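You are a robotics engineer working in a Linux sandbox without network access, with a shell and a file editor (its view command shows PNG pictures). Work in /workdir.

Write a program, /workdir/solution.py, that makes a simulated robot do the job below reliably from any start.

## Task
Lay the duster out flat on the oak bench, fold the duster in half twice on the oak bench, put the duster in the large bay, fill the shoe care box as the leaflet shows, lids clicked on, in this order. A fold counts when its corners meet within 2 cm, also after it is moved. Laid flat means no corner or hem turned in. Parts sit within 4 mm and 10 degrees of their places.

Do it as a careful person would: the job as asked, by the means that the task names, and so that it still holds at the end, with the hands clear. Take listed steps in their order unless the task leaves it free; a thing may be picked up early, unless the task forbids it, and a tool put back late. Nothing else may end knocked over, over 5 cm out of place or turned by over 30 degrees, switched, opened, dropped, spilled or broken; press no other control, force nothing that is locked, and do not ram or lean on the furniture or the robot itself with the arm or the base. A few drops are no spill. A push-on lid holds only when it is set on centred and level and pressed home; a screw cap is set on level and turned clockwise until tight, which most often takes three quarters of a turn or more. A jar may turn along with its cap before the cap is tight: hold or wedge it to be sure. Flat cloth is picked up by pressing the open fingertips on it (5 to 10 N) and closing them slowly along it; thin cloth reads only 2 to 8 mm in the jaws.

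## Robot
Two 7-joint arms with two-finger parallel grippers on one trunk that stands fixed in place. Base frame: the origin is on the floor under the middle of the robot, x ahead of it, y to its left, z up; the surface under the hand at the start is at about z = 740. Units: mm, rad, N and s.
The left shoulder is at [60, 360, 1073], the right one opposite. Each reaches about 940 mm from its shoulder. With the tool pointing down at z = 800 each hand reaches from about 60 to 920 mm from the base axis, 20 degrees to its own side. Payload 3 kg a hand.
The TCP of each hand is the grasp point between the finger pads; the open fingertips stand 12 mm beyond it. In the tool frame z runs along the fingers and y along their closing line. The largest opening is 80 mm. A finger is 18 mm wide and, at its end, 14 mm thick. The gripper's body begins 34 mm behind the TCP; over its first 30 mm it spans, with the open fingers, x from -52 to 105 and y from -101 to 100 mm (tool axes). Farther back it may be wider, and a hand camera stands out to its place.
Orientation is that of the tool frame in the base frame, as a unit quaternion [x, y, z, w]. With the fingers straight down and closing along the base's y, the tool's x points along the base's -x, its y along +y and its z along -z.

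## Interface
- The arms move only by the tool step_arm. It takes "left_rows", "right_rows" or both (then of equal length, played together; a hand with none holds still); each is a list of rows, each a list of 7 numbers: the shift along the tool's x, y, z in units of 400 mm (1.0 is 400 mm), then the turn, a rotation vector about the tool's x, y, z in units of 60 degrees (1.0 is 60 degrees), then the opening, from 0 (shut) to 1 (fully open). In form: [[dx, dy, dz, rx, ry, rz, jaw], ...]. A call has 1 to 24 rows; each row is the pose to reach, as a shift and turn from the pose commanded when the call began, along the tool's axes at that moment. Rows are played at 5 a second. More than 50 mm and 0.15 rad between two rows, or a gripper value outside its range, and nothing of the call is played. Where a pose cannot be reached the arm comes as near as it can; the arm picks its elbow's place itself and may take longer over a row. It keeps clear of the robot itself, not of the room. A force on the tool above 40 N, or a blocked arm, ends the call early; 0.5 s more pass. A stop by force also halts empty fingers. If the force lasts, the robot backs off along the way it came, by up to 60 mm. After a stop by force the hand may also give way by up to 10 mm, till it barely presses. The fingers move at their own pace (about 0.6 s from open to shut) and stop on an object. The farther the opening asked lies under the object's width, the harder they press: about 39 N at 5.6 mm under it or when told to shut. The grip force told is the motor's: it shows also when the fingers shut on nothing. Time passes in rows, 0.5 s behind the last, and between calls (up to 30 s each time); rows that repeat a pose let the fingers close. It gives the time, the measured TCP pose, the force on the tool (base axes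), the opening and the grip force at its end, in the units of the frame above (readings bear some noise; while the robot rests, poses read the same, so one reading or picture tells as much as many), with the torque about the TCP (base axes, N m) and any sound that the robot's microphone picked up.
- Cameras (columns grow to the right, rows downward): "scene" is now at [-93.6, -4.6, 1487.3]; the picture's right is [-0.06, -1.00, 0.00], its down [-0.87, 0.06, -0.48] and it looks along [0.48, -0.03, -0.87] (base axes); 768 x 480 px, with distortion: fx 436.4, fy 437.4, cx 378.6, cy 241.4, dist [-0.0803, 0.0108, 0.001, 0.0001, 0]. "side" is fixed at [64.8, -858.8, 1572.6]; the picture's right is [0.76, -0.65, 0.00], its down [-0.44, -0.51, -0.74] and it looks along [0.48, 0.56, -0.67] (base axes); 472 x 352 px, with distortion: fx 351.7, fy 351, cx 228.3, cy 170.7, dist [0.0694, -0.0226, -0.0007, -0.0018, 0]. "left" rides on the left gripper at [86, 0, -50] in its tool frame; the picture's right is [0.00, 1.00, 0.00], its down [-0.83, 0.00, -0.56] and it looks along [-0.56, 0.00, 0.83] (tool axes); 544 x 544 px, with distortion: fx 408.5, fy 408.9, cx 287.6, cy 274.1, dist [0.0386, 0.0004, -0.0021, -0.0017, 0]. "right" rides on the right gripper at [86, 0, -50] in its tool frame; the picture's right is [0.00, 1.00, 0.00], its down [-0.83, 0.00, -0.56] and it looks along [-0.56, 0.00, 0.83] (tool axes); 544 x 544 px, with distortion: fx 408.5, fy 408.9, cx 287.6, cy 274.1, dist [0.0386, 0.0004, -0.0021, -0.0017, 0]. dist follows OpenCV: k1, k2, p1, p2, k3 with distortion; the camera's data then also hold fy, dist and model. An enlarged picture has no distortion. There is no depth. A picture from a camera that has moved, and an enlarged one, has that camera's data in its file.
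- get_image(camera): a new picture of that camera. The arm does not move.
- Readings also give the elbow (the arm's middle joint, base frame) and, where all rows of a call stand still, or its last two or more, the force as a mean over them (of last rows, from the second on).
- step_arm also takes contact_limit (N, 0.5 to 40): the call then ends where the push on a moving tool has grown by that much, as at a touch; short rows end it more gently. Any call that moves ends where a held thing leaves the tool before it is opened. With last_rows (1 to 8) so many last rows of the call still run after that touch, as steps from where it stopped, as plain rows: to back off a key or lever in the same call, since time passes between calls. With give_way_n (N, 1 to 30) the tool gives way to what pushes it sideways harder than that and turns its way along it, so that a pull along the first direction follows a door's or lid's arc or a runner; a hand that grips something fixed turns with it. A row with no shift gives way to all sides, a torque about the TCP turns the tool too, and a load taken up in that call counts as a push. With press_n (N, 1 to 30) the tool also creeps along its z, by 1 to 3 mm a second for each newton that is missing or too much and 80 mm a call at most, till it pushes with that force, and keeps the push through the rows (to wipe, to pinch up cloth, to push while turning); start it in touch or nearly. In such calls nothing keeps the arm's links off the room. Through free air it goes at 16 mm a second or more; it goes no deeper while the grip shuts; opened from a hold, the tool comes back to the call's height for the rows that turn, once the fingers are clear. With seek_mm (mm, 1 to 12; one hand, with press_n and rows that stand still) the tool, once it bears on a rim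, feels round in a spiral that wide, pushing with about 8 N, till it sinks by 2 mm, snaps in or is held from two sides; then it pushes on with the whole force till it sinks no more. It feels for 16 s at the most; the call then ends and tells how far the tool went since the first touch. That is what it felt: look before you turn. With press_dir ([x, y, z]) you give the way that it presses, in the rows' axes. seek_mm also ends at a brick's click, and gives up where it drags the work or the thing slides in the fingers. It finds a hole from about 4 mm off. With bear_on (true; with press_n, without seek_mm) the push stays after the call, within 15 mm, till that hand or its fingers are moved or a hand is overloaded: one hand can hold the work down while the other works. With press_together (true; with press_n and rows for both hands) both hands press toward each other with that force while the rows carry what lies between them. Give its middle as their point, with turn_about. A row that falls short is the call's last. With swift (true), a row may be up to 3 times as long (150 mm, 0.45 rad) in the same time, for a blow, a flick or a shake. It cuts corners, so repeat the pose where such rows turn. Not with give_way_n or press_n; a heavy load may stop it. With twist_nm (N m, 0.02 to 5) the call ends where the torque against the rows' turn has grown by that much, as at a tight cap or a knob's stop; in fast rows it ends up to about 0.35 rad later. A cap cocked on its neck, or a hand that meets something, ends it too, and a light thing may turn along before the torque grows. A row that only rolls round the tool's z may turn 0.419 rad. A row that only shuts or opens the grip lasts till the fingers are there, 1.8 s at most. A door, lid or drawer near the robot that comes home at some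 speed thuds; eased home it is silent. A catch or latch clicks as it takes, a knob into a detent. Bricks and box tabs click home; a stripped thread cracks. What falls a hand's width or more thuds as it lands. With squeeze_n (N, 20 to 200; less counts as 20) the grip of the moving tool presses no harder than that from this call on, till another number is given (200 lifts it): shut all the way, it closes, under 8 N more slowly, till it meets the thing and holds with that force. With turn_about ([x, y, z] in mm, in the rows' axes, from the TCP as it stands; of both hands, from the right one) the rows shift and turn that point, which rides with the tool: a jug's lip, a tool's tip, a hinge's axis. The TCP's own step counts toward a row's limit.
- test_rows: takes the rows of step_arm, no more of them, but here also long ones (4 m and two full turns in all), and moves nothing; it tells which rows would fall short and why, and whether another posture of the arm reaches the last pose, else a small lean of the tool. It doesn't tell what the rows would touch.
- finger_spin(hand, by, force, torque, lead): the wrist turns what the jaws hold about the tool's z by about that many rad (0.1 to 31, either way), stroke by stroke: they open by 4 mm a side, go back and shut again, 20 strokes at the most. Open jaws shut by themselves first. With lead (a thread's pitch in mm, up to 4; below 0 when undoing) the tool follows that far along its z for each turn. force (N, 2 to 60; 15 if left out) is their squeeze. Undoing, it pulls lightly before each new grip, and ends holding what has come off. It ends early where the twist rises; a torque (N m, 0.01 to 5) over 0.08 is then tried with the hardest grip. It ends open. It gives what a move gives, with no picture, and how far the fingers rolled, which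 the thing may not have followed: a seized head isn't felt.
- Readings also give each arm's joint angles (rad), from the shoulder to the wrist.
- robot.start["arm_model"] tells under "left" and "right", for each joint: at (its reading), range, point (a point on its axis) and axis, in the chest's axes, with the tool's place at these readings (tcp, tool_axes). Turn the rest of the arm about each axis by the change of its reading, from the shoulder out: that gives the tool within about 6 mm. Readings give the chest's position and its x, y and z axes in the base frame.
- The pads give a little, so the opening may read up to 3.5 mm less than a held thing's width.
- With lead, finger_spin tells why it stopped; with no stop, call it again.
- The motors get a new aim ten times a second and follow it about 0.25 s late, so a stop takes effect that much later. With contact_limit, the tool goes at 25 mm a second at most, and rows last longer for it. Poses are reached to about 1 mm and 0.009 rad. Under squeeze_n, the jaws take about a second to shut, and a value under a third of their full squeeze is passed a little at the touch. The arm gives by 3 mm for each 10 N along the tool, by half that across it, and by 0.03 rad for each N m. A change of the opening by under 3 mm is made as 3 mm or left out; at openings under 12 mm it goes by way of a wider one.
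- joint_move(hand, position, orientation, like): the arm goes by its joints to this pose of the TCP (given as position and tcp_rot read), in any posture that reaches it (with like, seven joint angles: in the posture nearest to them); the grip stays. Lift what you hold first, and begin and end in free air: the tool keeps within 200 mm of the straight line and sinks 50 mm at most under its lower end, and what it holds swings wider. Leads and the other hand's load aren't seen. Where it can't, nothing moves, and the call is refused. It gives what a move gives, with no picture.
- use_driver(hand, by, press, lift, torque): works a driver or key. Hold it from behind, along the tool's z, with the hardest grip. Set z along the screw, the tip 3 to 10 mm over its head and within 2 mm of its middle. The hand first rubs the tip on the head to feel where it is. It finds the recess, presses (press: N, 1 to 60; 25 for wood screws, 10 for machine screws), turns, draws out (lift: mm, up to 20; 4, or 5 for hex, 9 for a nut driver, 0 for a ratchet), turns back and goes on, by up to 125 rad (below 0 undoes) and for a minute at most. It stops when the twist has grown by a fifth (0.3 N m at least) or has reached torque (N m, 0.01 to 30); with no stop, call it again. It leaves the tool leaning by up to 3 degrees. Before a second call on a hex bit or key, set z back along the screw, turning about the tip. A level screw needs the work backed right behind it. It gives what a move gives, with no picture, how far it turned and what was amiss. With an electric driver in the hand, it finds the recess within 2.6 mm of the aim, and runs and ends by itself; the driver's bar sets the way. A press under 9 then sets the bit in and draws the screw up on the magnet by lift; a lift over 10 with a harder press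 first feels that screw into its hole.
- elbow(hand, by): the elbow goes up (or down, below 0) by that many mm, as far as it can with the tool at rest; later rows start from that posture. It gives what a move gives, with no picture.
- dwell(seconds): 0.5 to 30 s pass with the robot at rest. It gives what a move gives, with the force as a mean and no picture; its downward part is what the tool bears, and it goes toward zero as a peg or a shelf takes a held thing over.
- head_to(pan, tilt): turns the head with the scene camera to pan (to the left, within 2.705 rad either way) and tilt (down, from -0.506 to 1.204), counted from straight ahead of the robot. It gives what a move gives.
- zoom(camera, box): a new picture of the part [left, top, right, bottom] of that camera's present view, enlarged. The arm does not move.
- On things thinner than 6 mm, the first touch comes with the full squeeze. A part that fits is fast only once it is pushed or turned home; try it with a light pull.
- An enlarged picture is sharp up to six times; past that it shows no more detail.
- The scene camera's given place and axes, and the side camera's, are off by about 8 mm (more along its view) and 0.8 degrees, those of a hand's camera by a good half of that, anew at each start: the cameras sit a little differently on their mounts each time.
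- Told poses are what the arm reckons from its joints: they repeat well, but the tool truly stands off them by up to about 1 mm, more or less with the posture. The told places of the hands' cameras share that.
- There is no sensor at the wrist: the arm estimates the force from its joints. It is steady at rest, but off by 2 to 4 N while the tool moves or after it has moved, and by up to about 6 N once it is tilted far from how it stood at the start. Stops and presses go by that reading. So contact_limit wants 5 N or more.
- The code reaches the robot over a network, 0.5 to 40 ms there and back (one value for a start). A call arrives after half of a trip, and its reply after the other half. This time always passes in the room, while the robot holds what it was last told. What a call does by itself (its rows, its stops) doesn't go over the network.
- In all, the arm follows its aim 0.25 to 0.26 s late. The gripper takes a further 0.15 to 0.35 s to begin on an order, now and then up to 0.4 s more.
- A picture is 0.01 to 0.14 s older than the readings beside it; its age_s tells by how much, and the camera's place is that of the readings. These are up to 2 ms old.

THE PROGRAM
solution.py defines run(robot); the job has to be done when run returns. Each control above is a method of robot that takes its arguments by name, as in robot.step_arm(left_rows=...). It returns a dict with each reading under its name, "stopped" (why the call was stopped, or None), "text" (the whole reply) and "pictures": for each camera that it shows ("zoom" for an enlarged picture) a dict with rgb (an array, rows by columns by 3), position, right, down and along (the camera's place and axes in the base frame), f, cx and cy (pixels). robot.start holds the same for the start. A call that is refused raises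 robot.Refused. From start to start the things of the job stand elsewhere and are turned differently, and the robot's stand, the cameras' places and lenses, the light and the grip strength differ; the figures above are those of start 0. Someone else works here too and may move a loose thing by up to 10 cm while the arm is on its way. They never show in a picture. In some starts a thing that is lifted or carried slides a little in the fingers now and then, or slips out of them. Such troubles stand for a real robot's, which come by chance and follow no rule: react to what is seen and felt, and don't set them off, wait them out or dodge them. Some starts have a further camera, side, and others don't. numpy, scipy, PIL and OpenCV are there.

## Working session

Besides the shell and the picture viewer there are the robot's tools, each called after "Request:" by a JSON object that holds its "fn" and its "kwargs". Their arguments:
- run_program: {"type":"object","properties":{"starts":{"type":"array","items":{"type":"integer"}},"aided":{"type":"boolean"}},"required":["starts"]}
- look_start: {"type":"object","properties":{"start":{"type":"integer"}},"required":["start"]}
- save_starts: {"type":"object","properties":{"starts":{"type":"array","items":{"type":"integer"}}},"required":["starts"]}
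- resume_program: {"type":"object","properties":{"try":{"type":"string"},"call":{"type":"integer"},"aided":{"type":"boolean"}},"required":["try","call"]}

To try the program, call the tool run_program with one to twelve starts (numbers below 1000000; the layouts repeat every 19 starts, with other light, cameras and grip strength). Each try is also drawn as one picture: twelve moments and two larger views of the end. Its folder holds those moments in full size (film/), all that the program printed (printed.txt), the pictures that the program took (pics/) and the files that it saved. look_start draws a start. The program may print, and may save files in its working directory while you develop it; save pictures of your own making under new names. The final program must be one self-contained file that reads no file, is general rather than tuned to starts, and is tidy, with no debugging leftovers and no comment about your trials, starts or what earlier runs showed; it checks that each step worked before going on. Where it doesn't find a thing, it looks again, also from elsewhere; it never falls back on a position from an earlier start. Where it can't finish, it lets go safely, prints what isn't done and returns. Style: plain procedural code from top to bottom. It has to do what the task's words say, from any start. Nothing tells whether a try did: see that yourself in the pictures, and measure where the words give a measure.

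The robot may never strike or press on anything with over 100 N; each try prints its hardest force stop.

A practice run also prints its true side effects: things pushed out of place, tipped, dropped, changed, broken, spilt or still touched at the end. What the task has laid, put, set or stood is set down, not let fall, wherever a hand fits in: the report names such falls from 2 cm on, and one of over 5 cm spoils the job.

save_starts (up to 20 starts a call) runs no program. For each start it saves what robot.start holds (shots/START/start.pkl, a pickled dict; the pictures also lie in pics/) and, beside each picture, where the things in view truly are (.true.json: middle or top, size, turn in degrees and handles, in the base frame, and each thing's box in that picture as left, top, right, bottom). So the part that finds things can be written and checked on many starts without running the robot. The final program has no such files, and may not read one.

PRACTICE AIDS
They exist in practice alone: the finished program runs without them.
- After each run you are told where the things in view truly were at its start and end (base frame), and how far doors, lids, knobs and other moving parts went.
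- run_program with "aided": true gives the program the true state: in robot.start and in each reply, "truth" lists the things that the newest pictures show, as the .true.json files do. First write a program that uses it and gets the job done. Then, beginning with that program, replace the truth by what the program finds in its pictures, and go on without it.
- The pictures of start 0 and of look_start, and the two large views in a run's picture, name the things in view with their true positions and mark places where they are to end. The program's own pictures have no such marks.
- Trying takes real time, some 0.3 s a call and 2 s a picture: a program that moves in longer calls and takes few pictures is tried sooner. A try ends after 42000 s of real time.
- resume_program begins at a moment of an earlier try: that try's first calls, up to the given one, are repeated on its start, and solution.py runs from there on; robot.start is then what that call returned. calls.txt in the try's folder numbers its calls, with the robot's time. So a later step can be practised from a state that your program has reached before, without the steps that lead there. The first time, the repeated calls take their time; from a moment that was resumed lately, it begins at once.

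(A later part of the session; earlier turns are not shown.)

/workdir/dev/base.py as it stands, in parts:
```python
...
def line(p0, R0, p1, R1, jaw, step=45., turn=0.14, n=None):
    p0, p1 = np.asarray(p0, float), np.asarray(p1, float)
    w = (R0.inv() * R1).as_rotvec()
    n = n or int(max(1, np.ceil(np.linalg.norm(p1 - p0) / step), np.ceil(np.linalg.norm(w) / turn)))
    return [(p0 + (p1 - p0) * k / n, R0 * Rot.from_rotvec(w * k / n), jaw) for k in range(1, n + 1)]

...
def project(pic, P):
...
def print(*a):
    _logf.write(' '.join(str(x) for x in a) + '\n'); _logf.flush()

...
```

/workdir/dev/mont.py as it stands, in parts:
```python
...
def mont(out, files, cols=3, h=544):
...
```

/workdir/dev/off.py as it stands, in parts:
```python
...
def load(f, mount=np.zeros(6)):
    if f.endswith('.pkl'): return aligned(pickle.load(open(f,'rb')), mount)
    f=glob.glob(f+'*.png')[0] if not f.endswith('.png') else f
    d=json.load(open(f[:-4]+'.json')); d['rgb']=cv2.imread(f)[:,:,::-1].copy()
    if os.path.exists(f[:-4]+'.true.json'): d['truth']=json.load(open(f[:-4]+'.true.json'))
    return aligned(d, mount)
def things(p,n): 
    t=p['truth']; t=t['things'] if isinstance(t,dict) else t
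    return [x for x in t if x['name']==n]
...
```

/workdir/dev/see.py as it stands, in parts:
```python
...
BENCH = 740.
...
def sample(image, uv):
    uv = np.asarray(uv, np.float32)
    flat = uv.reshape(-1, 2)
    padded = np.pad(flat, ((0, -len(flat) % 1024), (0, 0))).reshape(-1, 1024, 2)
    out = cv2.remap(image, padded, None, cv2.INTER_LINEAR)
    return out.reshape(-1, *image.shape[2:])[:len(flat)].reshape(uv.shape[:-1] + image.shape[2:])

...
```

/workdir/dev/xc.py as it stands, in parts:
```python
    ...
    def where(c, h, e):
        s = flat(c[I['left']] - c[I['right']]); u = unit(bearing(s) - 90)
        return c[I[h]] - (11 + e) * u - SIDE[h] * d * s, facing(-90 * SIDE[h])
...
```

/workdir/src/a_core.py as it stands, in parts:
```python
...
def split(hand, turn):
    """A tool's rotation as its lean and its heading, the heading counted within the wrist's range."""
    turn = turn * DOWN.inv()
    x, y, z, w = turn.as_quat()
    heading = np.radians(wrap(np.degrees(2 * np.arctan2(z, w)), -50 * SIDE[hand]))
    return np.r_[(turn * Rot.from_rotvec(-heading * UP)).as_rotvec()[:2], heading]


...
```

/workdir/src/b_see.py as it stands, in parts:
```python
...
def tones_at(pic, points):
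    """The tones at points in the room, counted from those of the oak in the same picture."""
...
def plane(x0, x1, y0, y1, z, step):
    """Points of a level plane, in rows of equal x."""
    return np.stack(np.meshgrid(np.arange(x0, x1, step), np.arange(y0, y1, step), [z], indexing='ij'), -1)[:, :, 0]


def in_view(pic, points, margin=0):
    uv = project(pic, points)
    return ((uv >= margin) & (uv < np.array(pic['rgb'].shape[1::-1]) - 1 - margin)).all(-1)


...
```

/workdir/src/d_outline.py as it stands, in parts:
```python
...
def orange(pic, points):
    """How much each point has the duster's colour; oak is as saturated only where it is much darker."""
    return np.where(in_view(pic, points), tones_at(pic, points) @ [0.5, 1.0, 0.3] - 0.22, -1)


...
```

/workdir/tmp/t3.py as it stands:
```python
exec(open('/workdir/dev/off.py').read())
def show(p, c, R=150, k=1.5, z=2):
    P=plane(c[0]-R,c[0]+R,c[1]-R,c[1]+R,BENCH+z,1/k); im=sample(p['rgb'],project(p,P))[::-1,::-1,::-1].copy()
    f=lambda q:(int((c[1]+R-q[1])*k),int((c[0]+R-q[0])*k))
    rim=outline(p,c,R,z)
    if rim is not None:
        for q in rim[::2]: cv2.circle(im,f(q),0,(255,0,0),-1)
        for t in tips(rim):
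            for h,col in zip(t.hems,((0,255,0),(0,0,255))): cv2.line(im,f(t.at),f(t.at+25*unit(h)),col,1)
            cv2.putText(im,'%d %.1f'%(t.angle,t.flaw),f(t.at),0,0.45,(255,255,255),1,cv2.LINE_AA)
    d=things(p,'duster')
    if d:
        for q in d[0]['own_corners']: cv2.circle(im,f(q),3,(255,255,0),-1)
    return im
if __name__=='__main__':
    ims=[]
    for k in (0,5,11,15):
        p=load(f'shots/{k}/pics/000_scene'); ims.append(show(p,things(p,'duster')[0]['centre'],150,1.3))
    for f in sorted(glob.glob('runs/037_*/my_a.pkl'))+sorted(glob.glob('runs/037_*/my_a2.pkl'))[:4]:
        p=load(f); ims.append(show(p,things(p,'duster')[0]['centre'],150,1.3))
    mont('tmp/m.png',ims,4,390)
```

```bash
cd /workdir && ls runs/019_* | head -30; ls runs/019_start0/ runs/037_start0; cat > tmp/t1.py <<'E'
exec(open('/workdir/dev/off.py').read())
ims=[]
for f in sorted(glob.glob('runs/019_*/my_zcloth.pkl'))[:6]:
    p=load(f); ims.append(p['rgb'][:,:,::-1].copy()); print(f, p['rgb'].shape, things(p,'duster')[0]['own_corners'])
mont('tmp/m.png',ims,3,600)
E
python3 tmp/t1.py; cat dev/mont.py
```

```text
runs/019_start1:
calls.txt
film.png
log.txt
my_box.pkl
my_box.png
my_brush.pkl
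my_brush.png
my_call0.pkl
my_call0.png
my_call1.pkl
my_call1.png
my_call2.pkl
my_call2.png
my_calr0.pkl
my_calr0.png
my_calr1.pkl
my_calr1.png
my_calr2.pkl
my_calr2.png
my_cloth.pkl
my_cloth.png
my_dauber.pkl
my_dauber.png
my_lid.pkl
my_lid.png
my_scene.pkl
my_scene.png
my_tin.pkl
my_tin.png
runs/037_start0:
calls.txt
film
film.png
log.txt
my_a.pkl
my_a.png
my_a2.pkl
my_a2.png
my_b.pkl
my_b.png
my_d.pkl
my_d.png
my_f.pkl
my_f.png
my_fl.pkl
my_fl.png
my_fr.pkl
my_fr.png
my_g.pkl
my_g.png
my_h2.pkl
my_h2.png
my_h3.pkl
my_h3.png
my_hL.pkl
my_hL.png
my_hR.pkl
my_hR.png
my_hh.pkl
my_hh.png
my_hl.pkl
my_hl.png
my_i.pkl
my_i.png
my_j.pkl
my_j.png
my_l.pkl
my_l.png
my_m.pkl
my_m.png
my_m1.pkl
my_m1.png
my_s.pkl
my_s.png
pics
printed.txt
solution.py
runs/019_start1/my_zcloth.pkl (480, 768, 3) [[604.0, -227.0, 757.0], [549.0, -174.0, 741.0], [464.0, -121.0, 741.0], [502.0, -236.0, 746.0]]
runs/019_start11/my_zcloth.pkl (480, 768, 3) [[504.0, -177.0, 757.0], [449.0, -124.0, 741.0], [364.0, -71.0, 741.0], [402.0, -186.0, 746.0]]
runs/019_start12/my_zcloth.pkl (480, 768, 3) [[504.0, -227.0, 757.0], [449.0, -174.0, 741.0], [364.0, -121.0, 741.0], [402.0, -236.0, 746.0]]
runs/019_start15/my_zcloth.pkl (480, 768, 3) [[654.0, -77.0, 757.0], [599.0, -23.0, 741.0], [514.0, 29.0, 741.0], [552.0, -86.0, 746.0]]
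runs/019_start18/my_zcloth.pkl (480, 768, 3) [[554.0, -27.0, 757.0], [499.0, 26.0, 741.0], [414.0, 79.0, 741.0], [452.0, -36.0, 746.0]]
runs/019_start2/my_zcloth.pkl (480, 768, 3) [[604.0, -27.0, 757.0], [549.0, 26.0, 741.0], [464.0, 79.0, 741.0], [502.0, -36.0, 746.0]]
import sys, cv2, numpy as np
def mont(out, files, cols=3, h=544):
    ims=[]
    for f in files:
        im=cv2.imread(f) if isinstance(f,str) else f
        if im is None: im=np.zeros((h,h,3),np.uint8)
        s=h/im.shape[0]
        im=cv2.resize(im,None,fx=s,fy=s,interpolation=cv2.INTER_AREA if s<1 else cv2.INTER_CUBIC)[:h]
        if isinstance(f,str): cv2.putText(im,f.split('/')[-1][:-4].replace('my_',''),(4,16),0,0.55,(0,255,255),2)
        ims.append(im)
    rows=[np.hstack(ims[i:i+cols]) for i in range(0,len(ims),cols)]
    W=max(r.shape[1] for r in rows)
    cv2.imwrite(out,np.vstack([np.pad(r,((0,0),(0,W-r.shape[1]),(0,0))) for r in rows]))
if __name__=='__main__':
    mont(sys.argv[1],sys.argv[4:],int(sys.argv[2]),int(sys.argv[3]))ls: cannot access 'runs/019_start0/': No such file or directory
```

View /workdir/tmp/m.png

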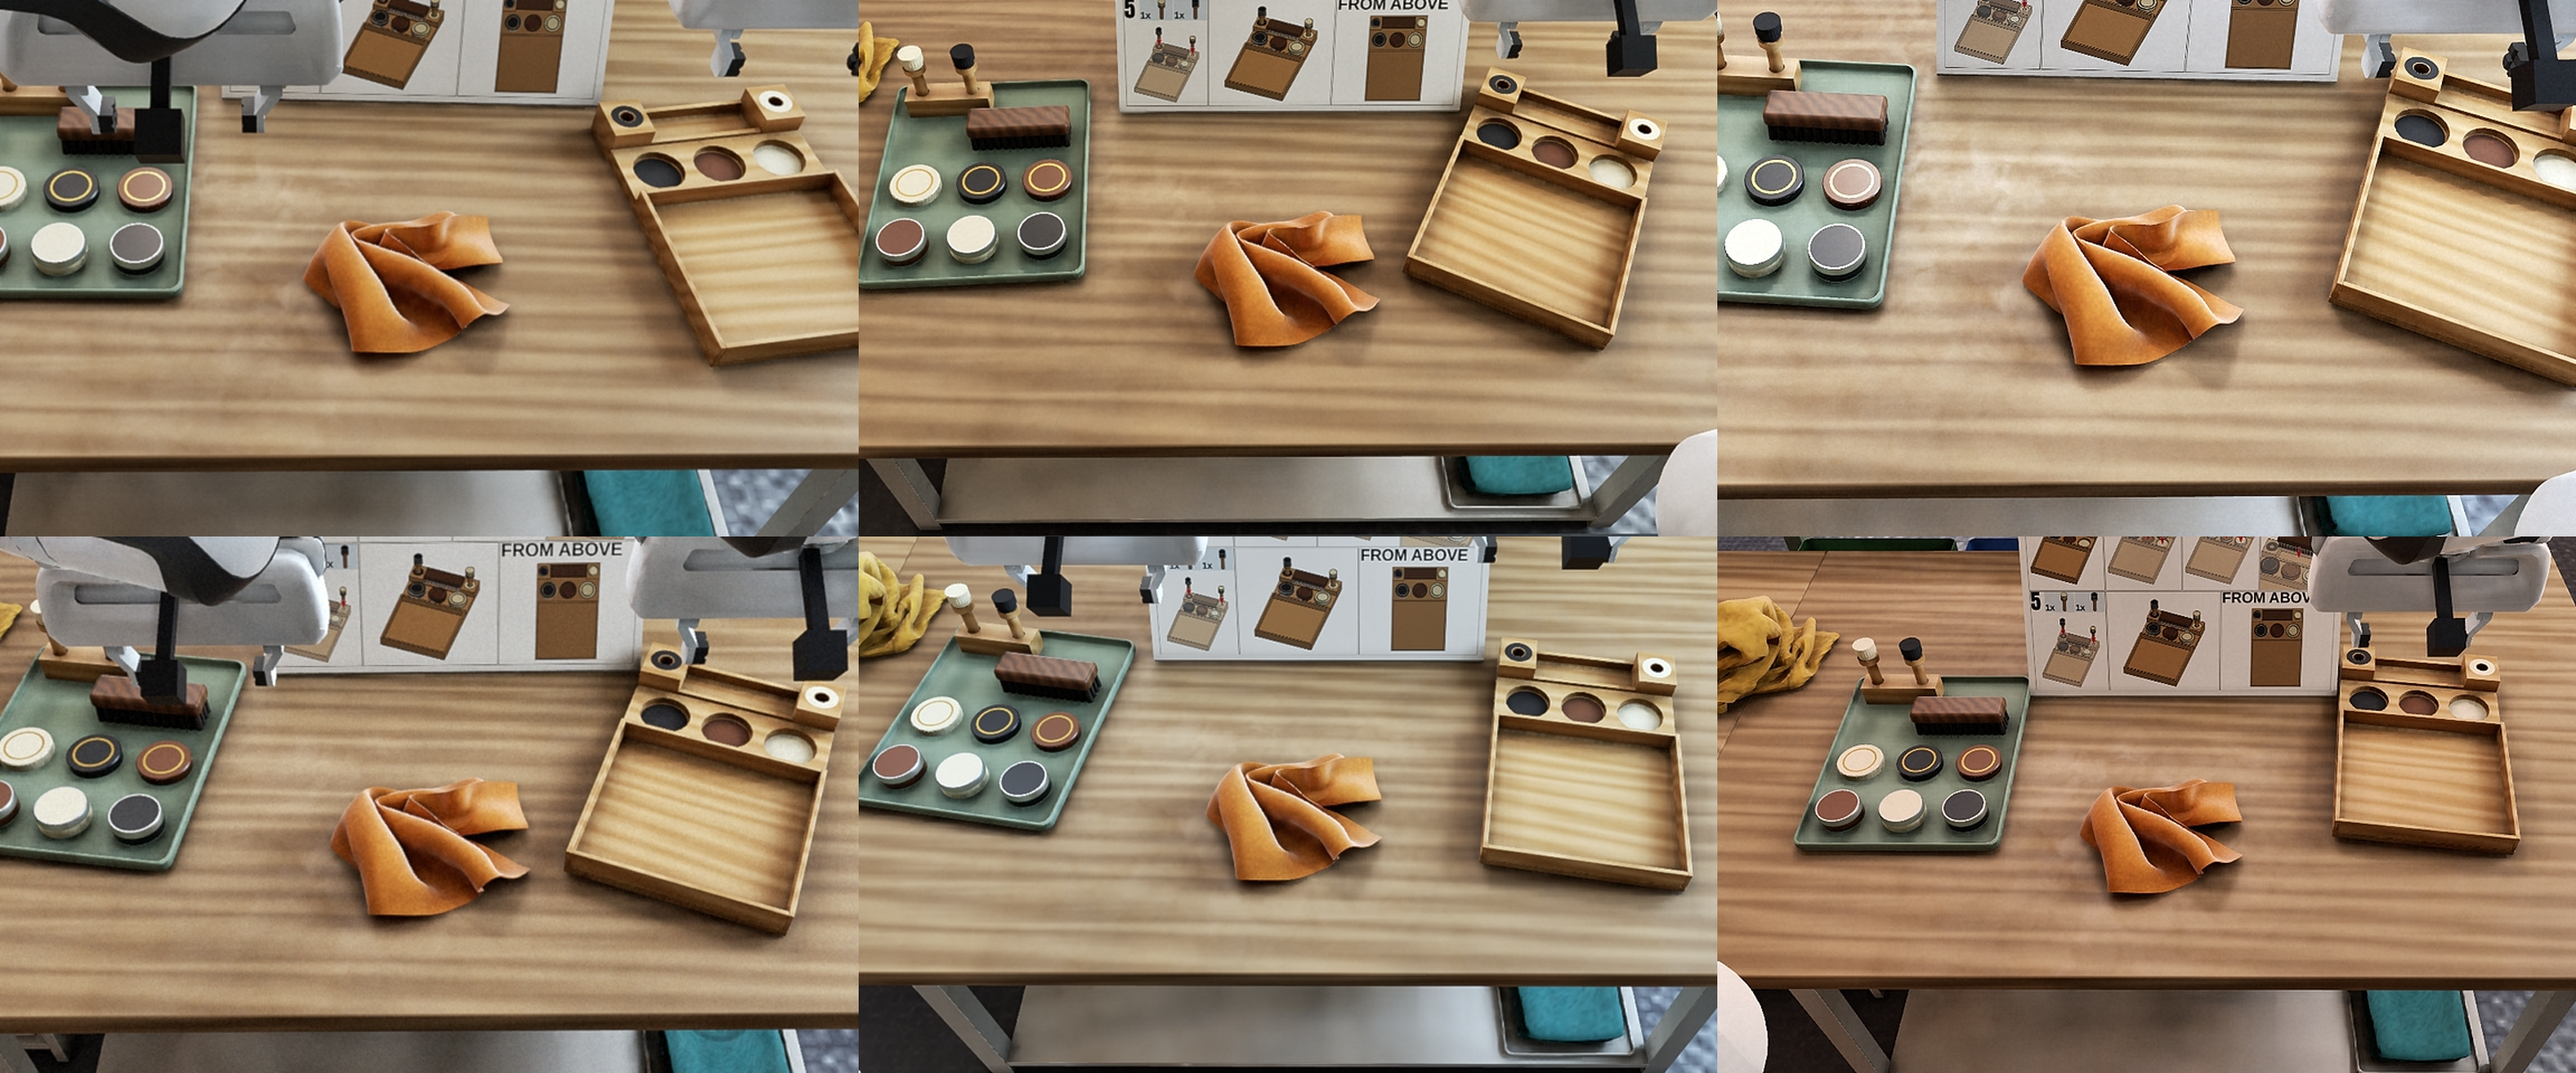

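```bash
cd /workdir && cat > tmp/t1.py <<'E'
exec(open('/workdir/dev/off.py').read())
ims=[]
fs=sorted(glob.glob('runs/019_*/my_zcloth.pkl'))[:6]+sorted(glob.glob('runs/019_*/my_cloth.pkl'))[:3]+sorted(glob.glob('runs/037_*/my_a2.pkl'))[:3]
for f in fs:
    p=load(f); c=things(p,'duster')[0]['centre']; R=140
    P=plane(c[0]-R,c[0]+R,c[1]-R,c[1]+R,BENCH+2,1); t=tones_at(p,P); ok=in_view(p,P)
    rgb=sample(p['rgb'],project(p,P))
    sc=np.zeros((280,280,3),np.uint8)+255
    s=(t[...,1]+0.6*t[...,2])
    for b,v,col in zip(t[...,0][ok],s[ok],rgb[ok]):
        x=int((b+3)/3.6*280); y=int(279-(v+0.6)/2.6*280)
        if 0<=x<280 and 0<=y<280: sc[y,x]=col[::-1]
    cv2.line(sc,(0,int(279-.6/2.6*280)),(279,int(279-.6/2.6*280)),(255,0,0)); cv2.line(sc,(0,int(279-1.0/2.6*280)),(279,int(279-1.0/2.6*280)),(0,200,0))
    g=np.clip(s*255/1.0,0,255).astype(np.uint8)[::-1,::-1]
    ims+= [np.hstack([rgb[::-1,::-1,::-1],np.dstack([g]*3),sc])]
mont('tmp/m.png',ims,2,280)
E
python3 tmp/t1.py
```

```text
(no output)
```

View /workdir/tmp/m.png

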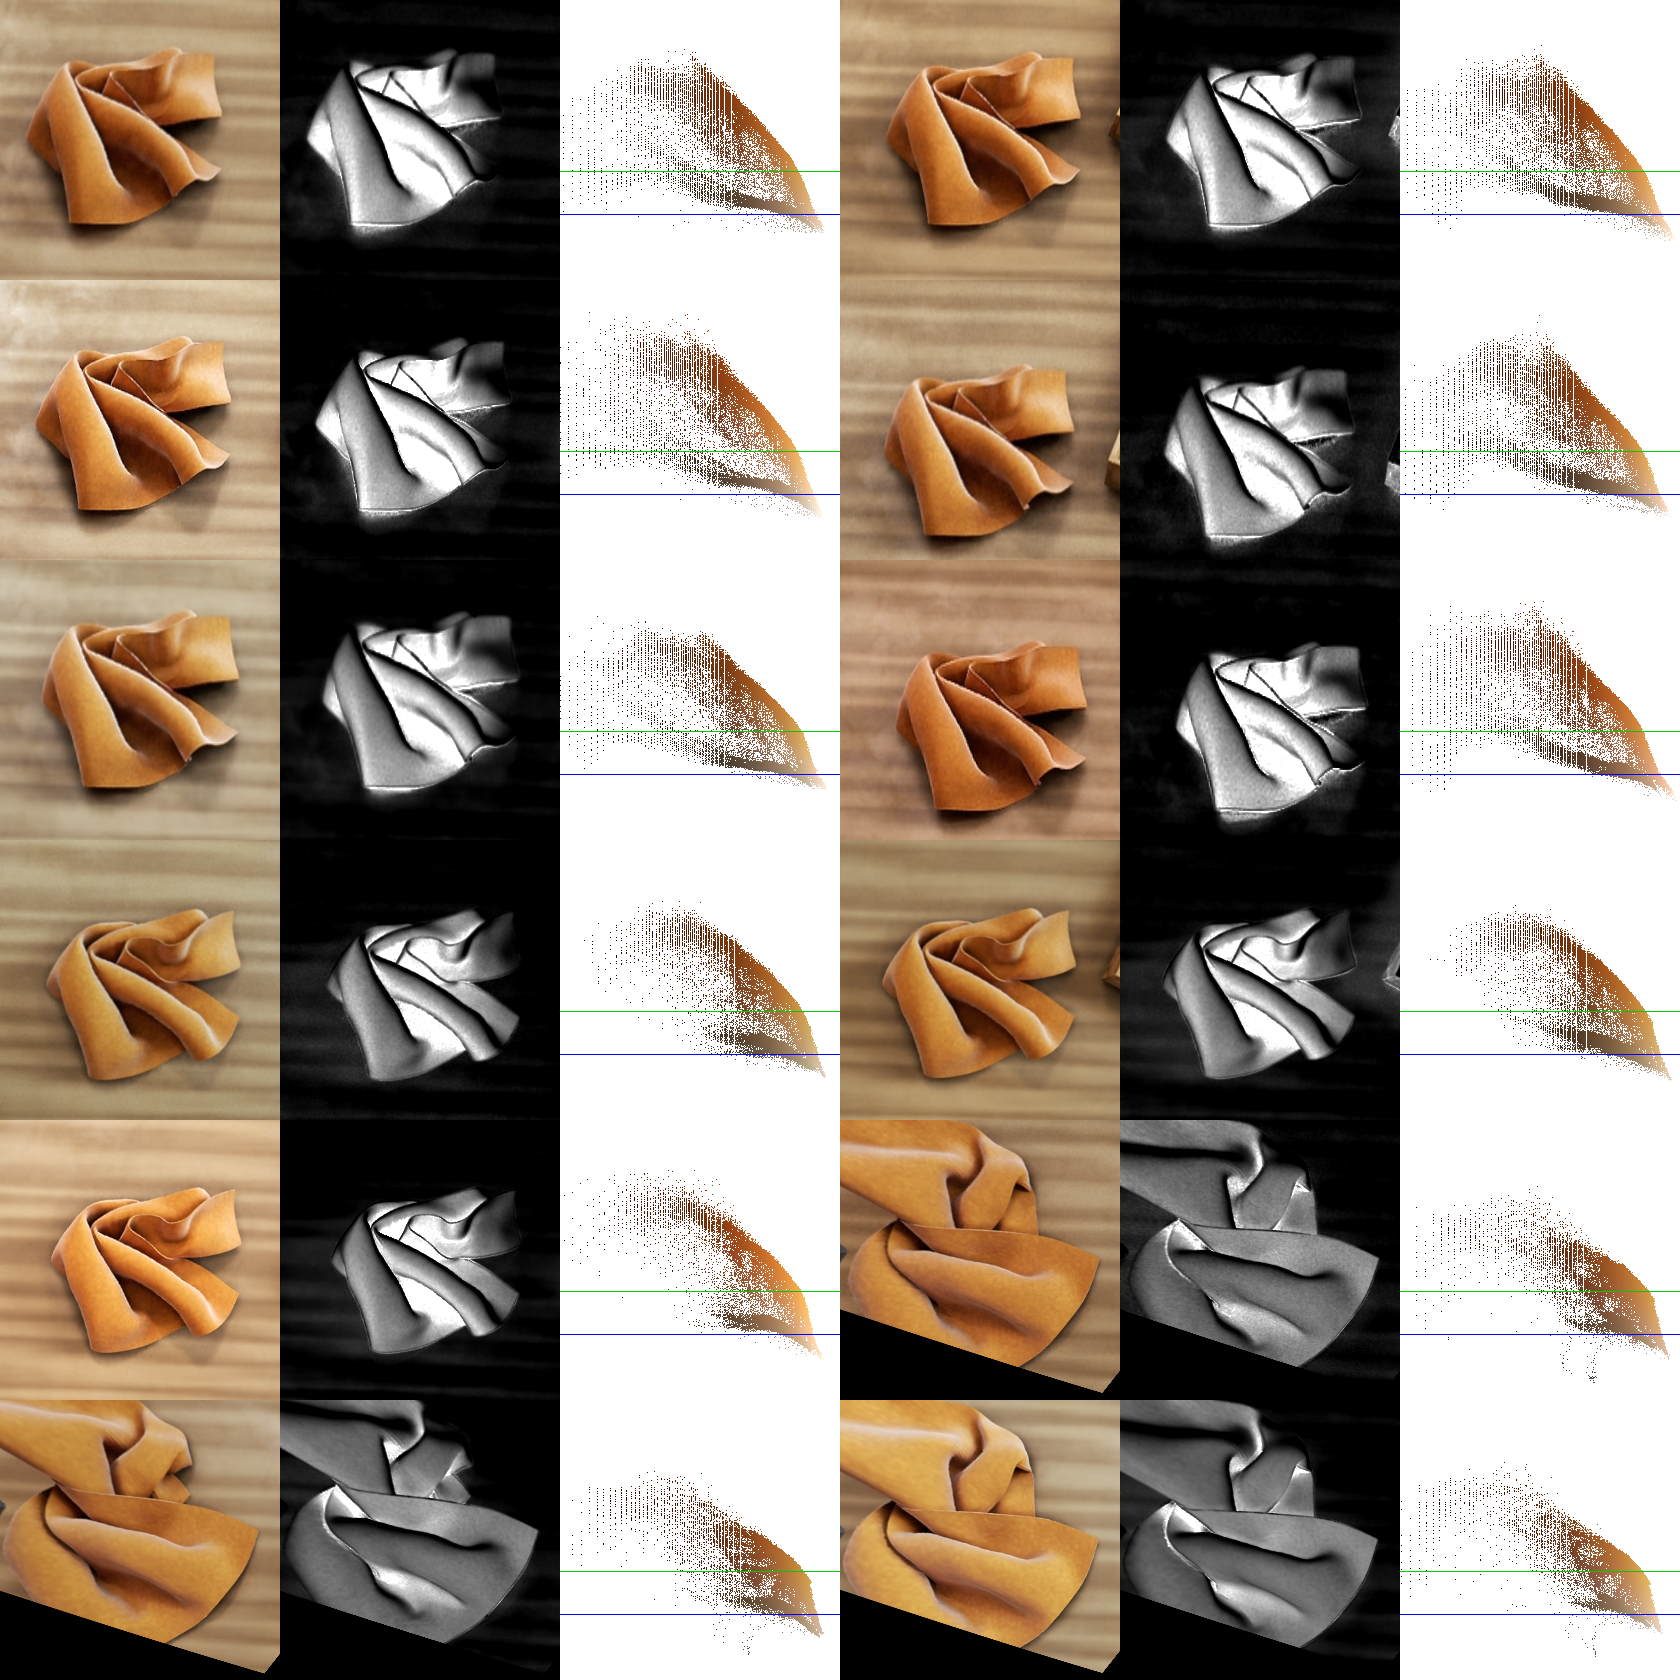

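```bash
cd /workdir && cat > tmp/t1.py <<'E'
exec(open('/workdir/dev/off.py').read())
ims=[]
fs=sorted(glob.glob('runs/019_*/my_zcloth.pkl'))[1:6:2]+sorted(glob.glob('runs/019_*/my_cloth.pkl'))[1:3]+sorted(glob.glob('runs/037_*/my_a2.pkl'))[1:2]+sorted(glob.glob('runs/037_*/my_b.pkl'))[:2]+sorted(glob.glob('runs/037_*/my_f.pkl'))[2:4]+sorted(glob.glob('runs/037_*/my_hR.pkl'))[2:3]+sorted(glob.glob('runs/037_*/my_s.pkl'))[3:4]
for f in fs:
    p=load(f); c=things(p,'duster')[0]['centre']; R=140 if '_b.' not in f and '_f.' not in f else 200
    P=plane(c[0]-R,c[0]+R,c[1]-R,c[1]+R,BENCH+2,R/140)[:280,:280]; t=tones_at(p,P); ok=in_view(p,P)
    rgb=sample(p['rgb'],project(p,P))
    sc=np.zeros((280,280,3),np.uint8)+255
    s=np.exp(t[...,0])*(np.exp(t[...,1])-1); y2=np.exp(t[...,0])*(1-np.exp(-t[...,2]))
    for b,v,col in zip(y2[ok],s[ok],rgb[ok]):
        x=int((b+.3)/.9*280); y=int(279-(v+0.2)/.8*280)
        if 0<=x<280 and 0<=y<280: sc[y,x]=col[::-1]
    for v,col in ((0,(255,0,0)),(.12,(0,200,0))): cv2.line(sc,(0,int(279-(v+.2)/.8*280)),(279,int(279-(v+.2)/.8*280)),col)
    cv2.line(sc,(93,0),(93,279),(255,0,0))
    g=np.clip(s*255/.3,0,255).astype(np.uint8)[::-1,::-1]
    ims+= [np.hstack([rgb[::-1,::-1,::-1],np.dstack([g]*3),sc])]
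mont('tmp/m.png',ims,2,280)
E
python3 tmp/t1.py
```

```text
(no output)
```

View /workdir/tmp/m.png

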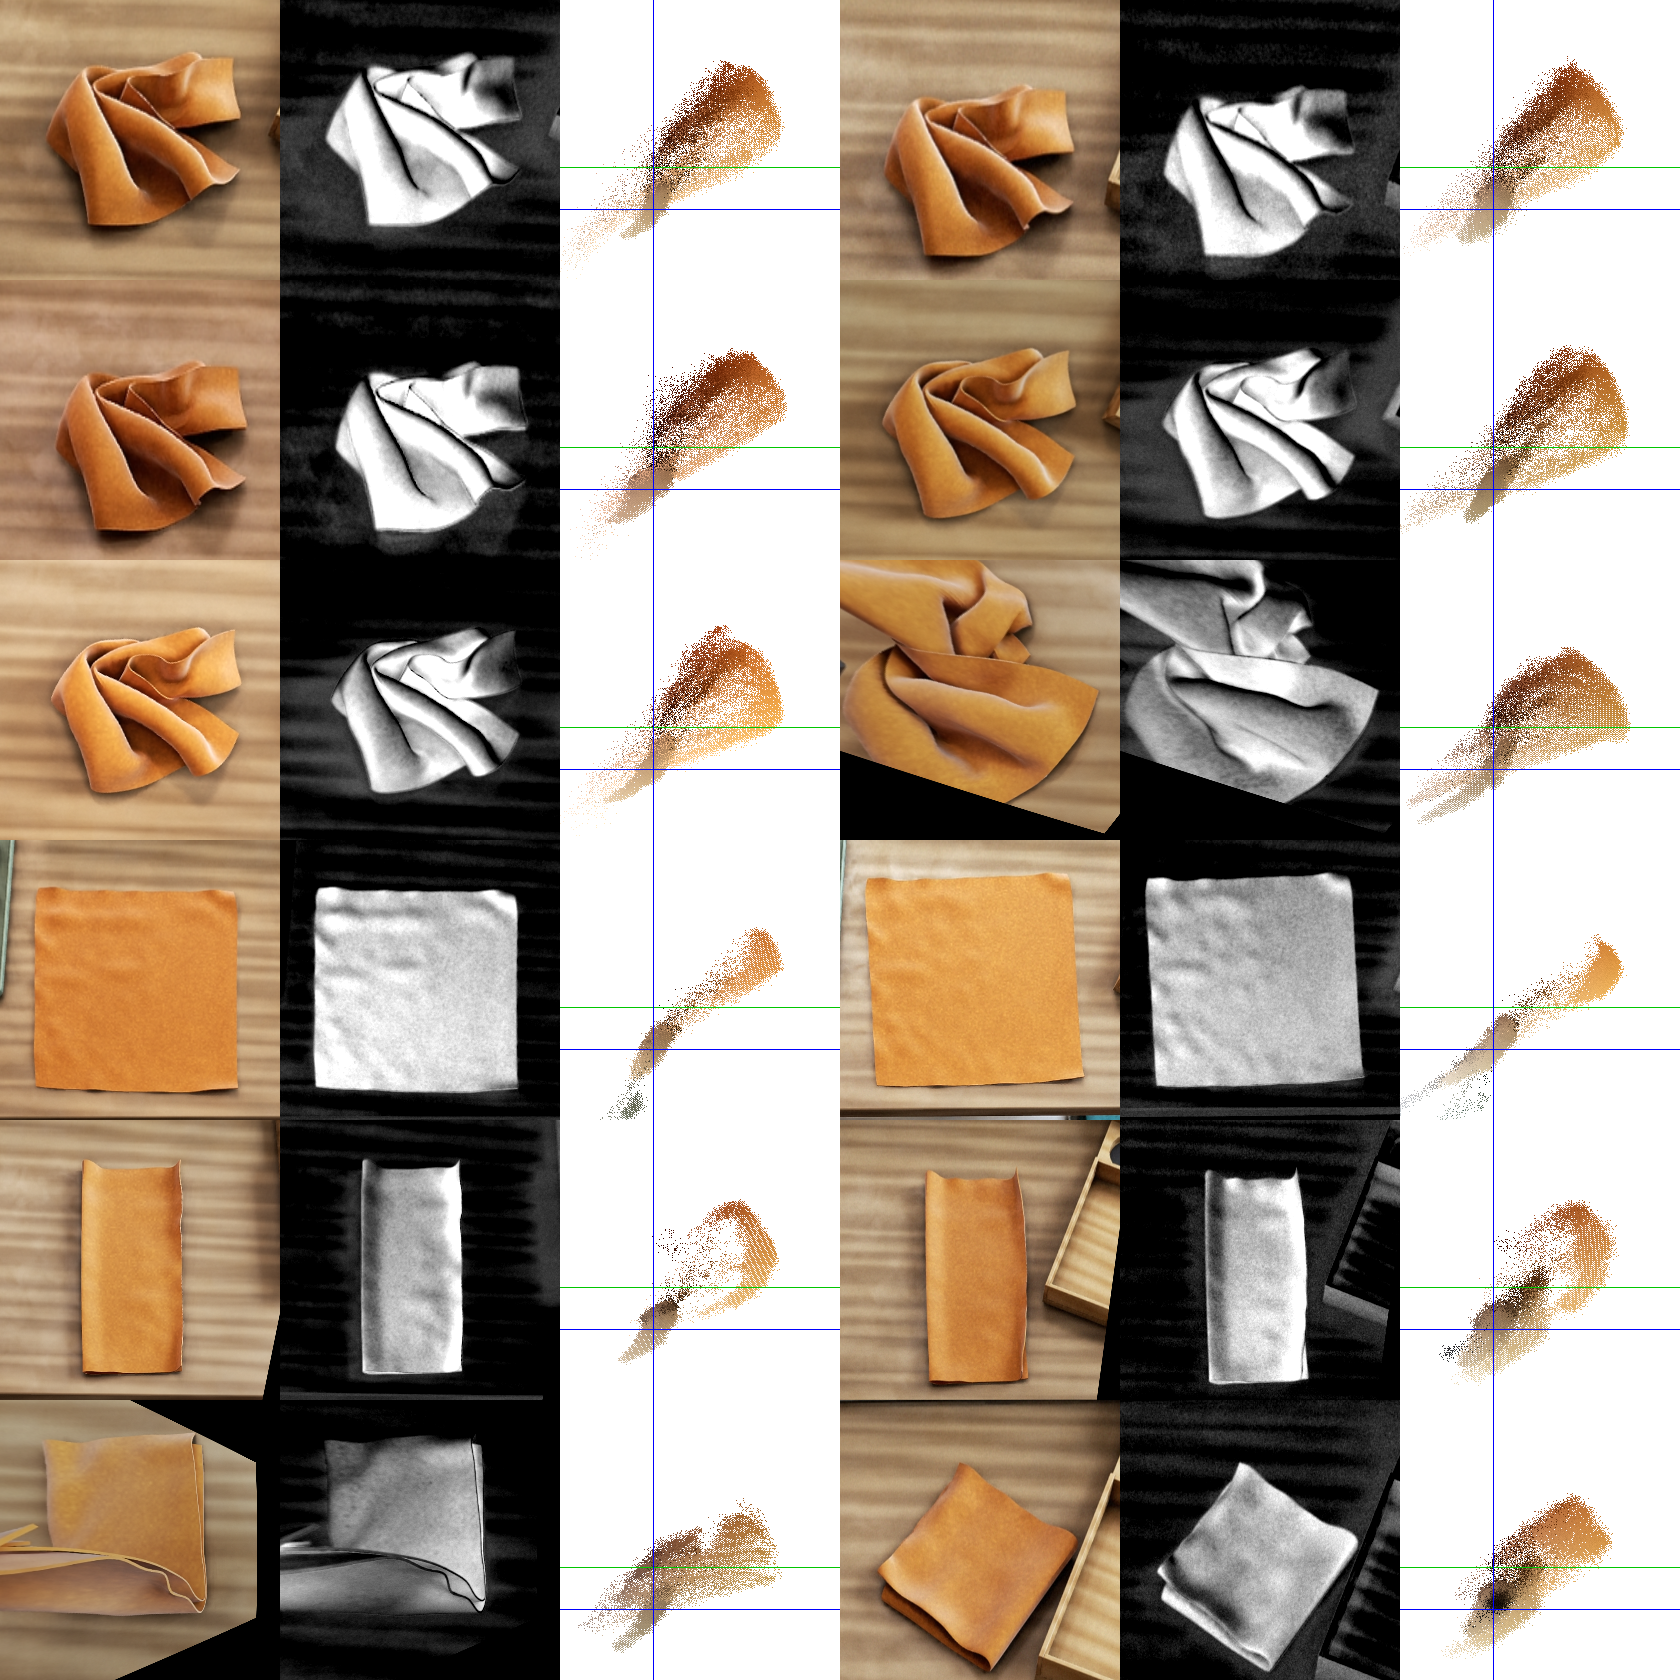

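```bash
cd /workdir && python3 - <<'E'
import re
s=open('src/d_outline.py').read()
s=s.replace("""    return np.where(in_view(pic, points), tones_at(pic, points) @ [0.5, 1.0, 0.3] - 0.22, -1)
""","""    bright, red, yellow = np.moveaxis(tones_at(pic, points), -1, 0)
    return np.where(in_view(pic, points), red + 0.4 * yellow + 0.38 * np.maximum(bright, -1.0) - 0.14, -1)
""")
open('src/d_outline.py','w').write(s)
E
cat > tmp/t1.py <<'E'
exec(open('/workdir/tmp/t3.py').read().split("if __name__")[0])
ims=[]
fs=sorted(glob.glob('runs/019_*/my_zcloth.pkl'))[:8]+sorted(glob.glob('runs/019_*/my_cloth.pkl'))[:4]+sorted(glob.glob('runs/037_*/my_a2.pkl'))[:4]+sorted(glob.glob('runs/037_*/my_a.pkl'))[:4]
for f in fs:
    p=load(f); ims.append(show(p,things(p,'duster')[0]['centre'],140,1.3))
mont('tmp/m.png',ims,5,364)
E
python3 tmp/t1.py
```

```text
(no output)
```

View /workdir/tmp/m.png

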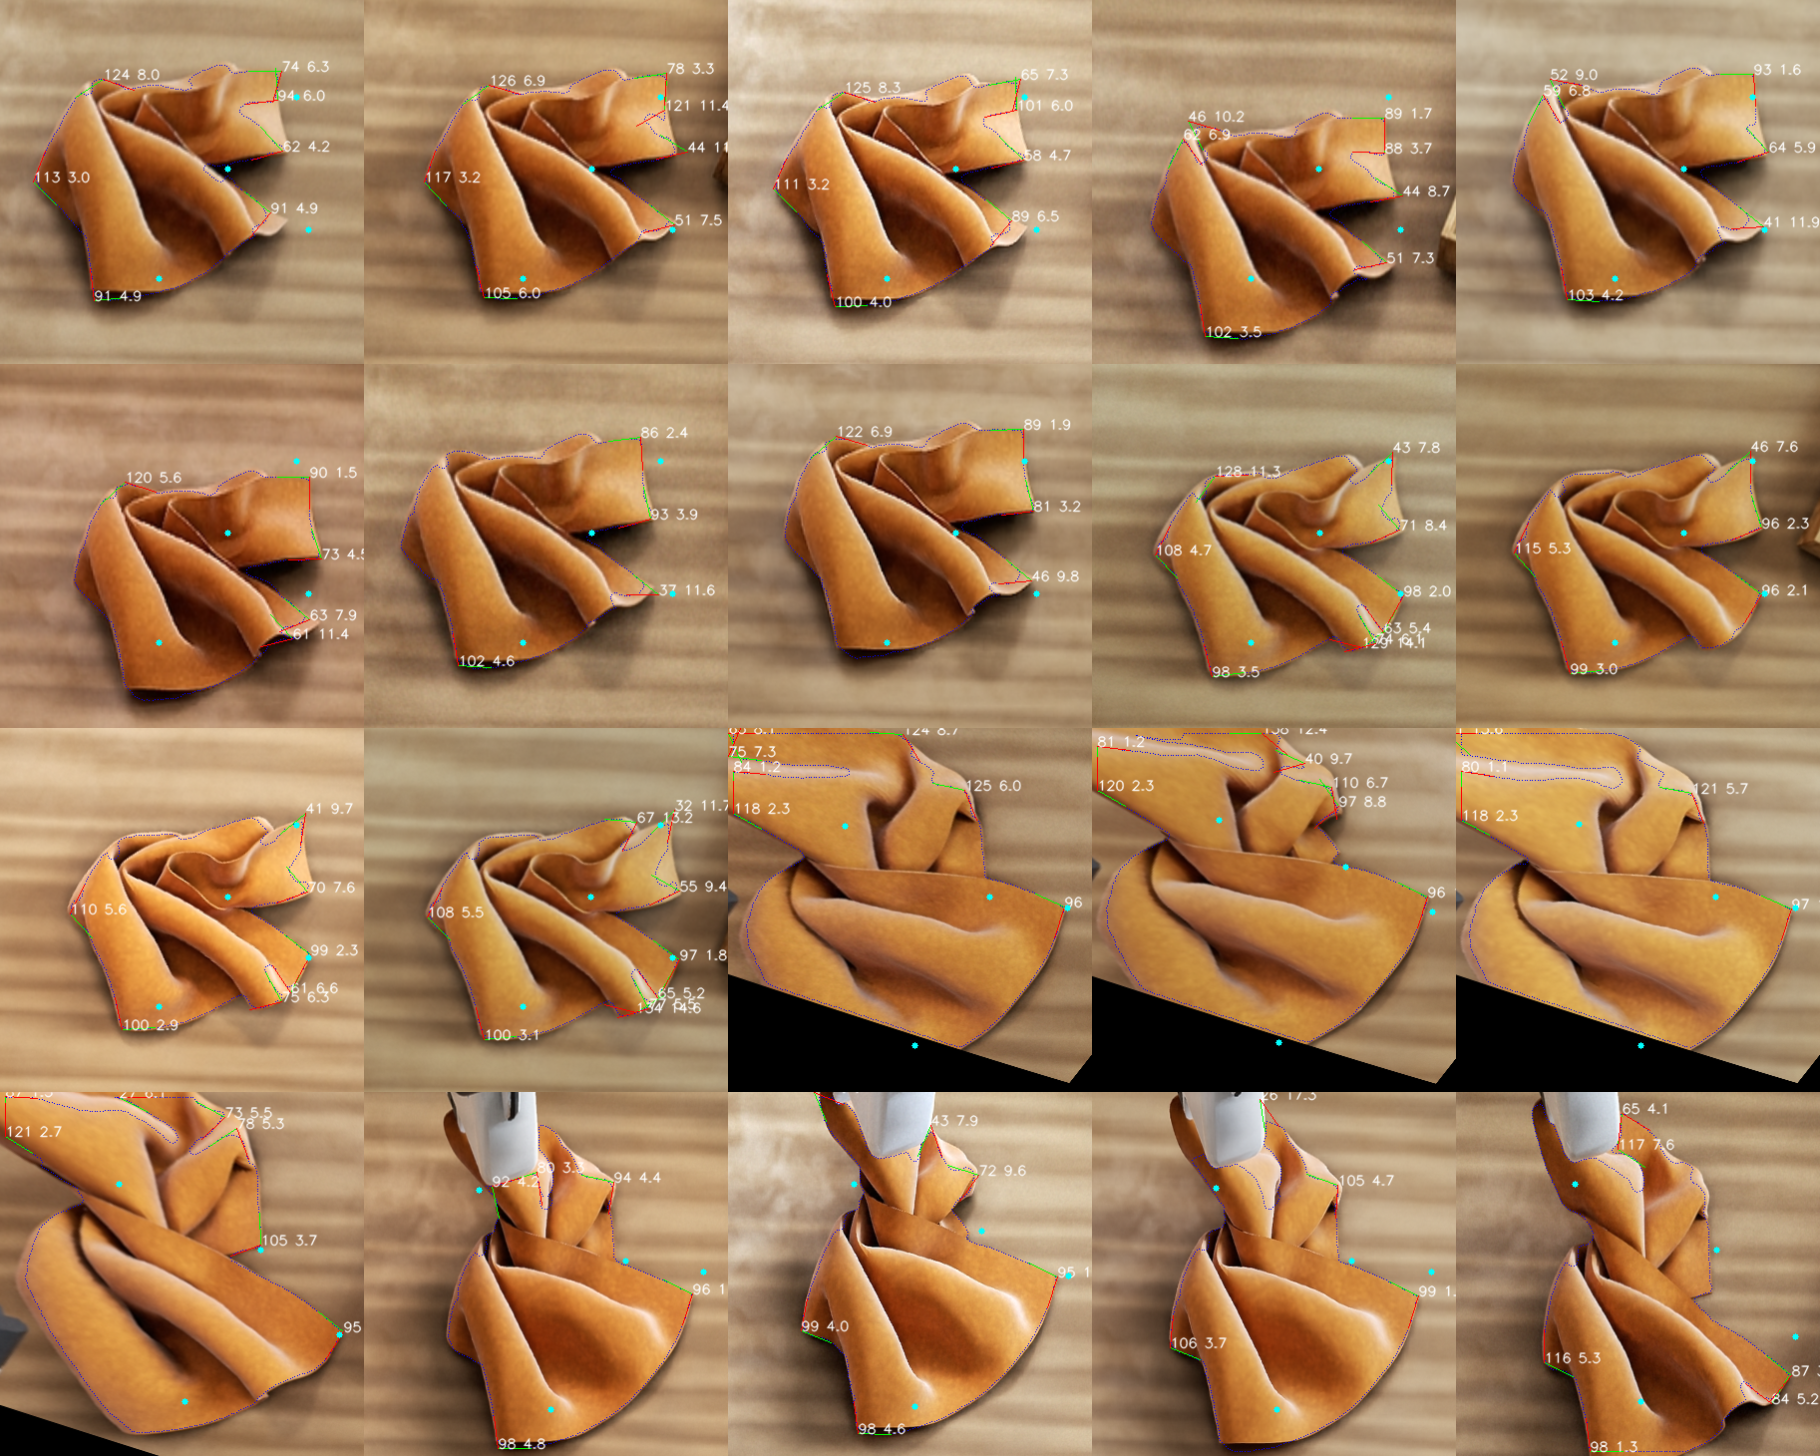

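```bash
cd /workdir && cat > tmp/t1.py <<'E'
exec(open('/workdir/dev/off.py').read())
ims=[]
fs=sorted(glob.glob('runs/019_*/my_zcloth.pkl'))[0:6]+sorted(glob.glob('runs/019_*/my_cloth.pkl'))[0:4]+sorted(glob.glob('runs/037_*/my_a2.pkl'))[1:2]+sorted(glob.glob('runs/037_*/my_hR.pkl'))[2:3]
for f in fs:
    p=load(f); c=things(p,'duster')[0]['centre']; R=140
    P=plane(c[0]-R,c[0]+R,c[1]-R,c[1]+R,BENCH+2,1); t=ndimage.gaussian_filter(tones_at(p,P),(1,1,0)); ok=in_view(p,P)
    rgb=sample(p['rgb'],project(p,P))
    sc=np.zeros((280,280,3),np.uint8)+255
    ok&=t[...,0]>-0.05
    for b,v,col in zip(t[...,2][ok],t[...,1][ok],rgb[ok]):
        x=int((b+.4)/.9*280); y=int(279-(v+0.2)/.5*280)
        if 0<=x<280 and 0<=y<280: sc[y,x]=col[::-1]
    cv2.line(sc,(0,int(279-.2/.5*280)),(279,int(279-.2/.5*280)),(255,0,0)); cv2.line(sc,(124,0),(124,279),(255,0,0))
    s=t[...,1]-0.3*t[...,2]+0.25*t[...,0]
    g=np.clip(s*255/.15,0,255).astype(np.uint8)[::-1,::-1]
    ims+= [np.hstack([rgb[::-1,::-1,::-1],np.dstack([g]*3),sc])]
mont('tmp/m.png',ims,2,280)
E
python3 tmp/t1.py
```

```text
(no output)
```

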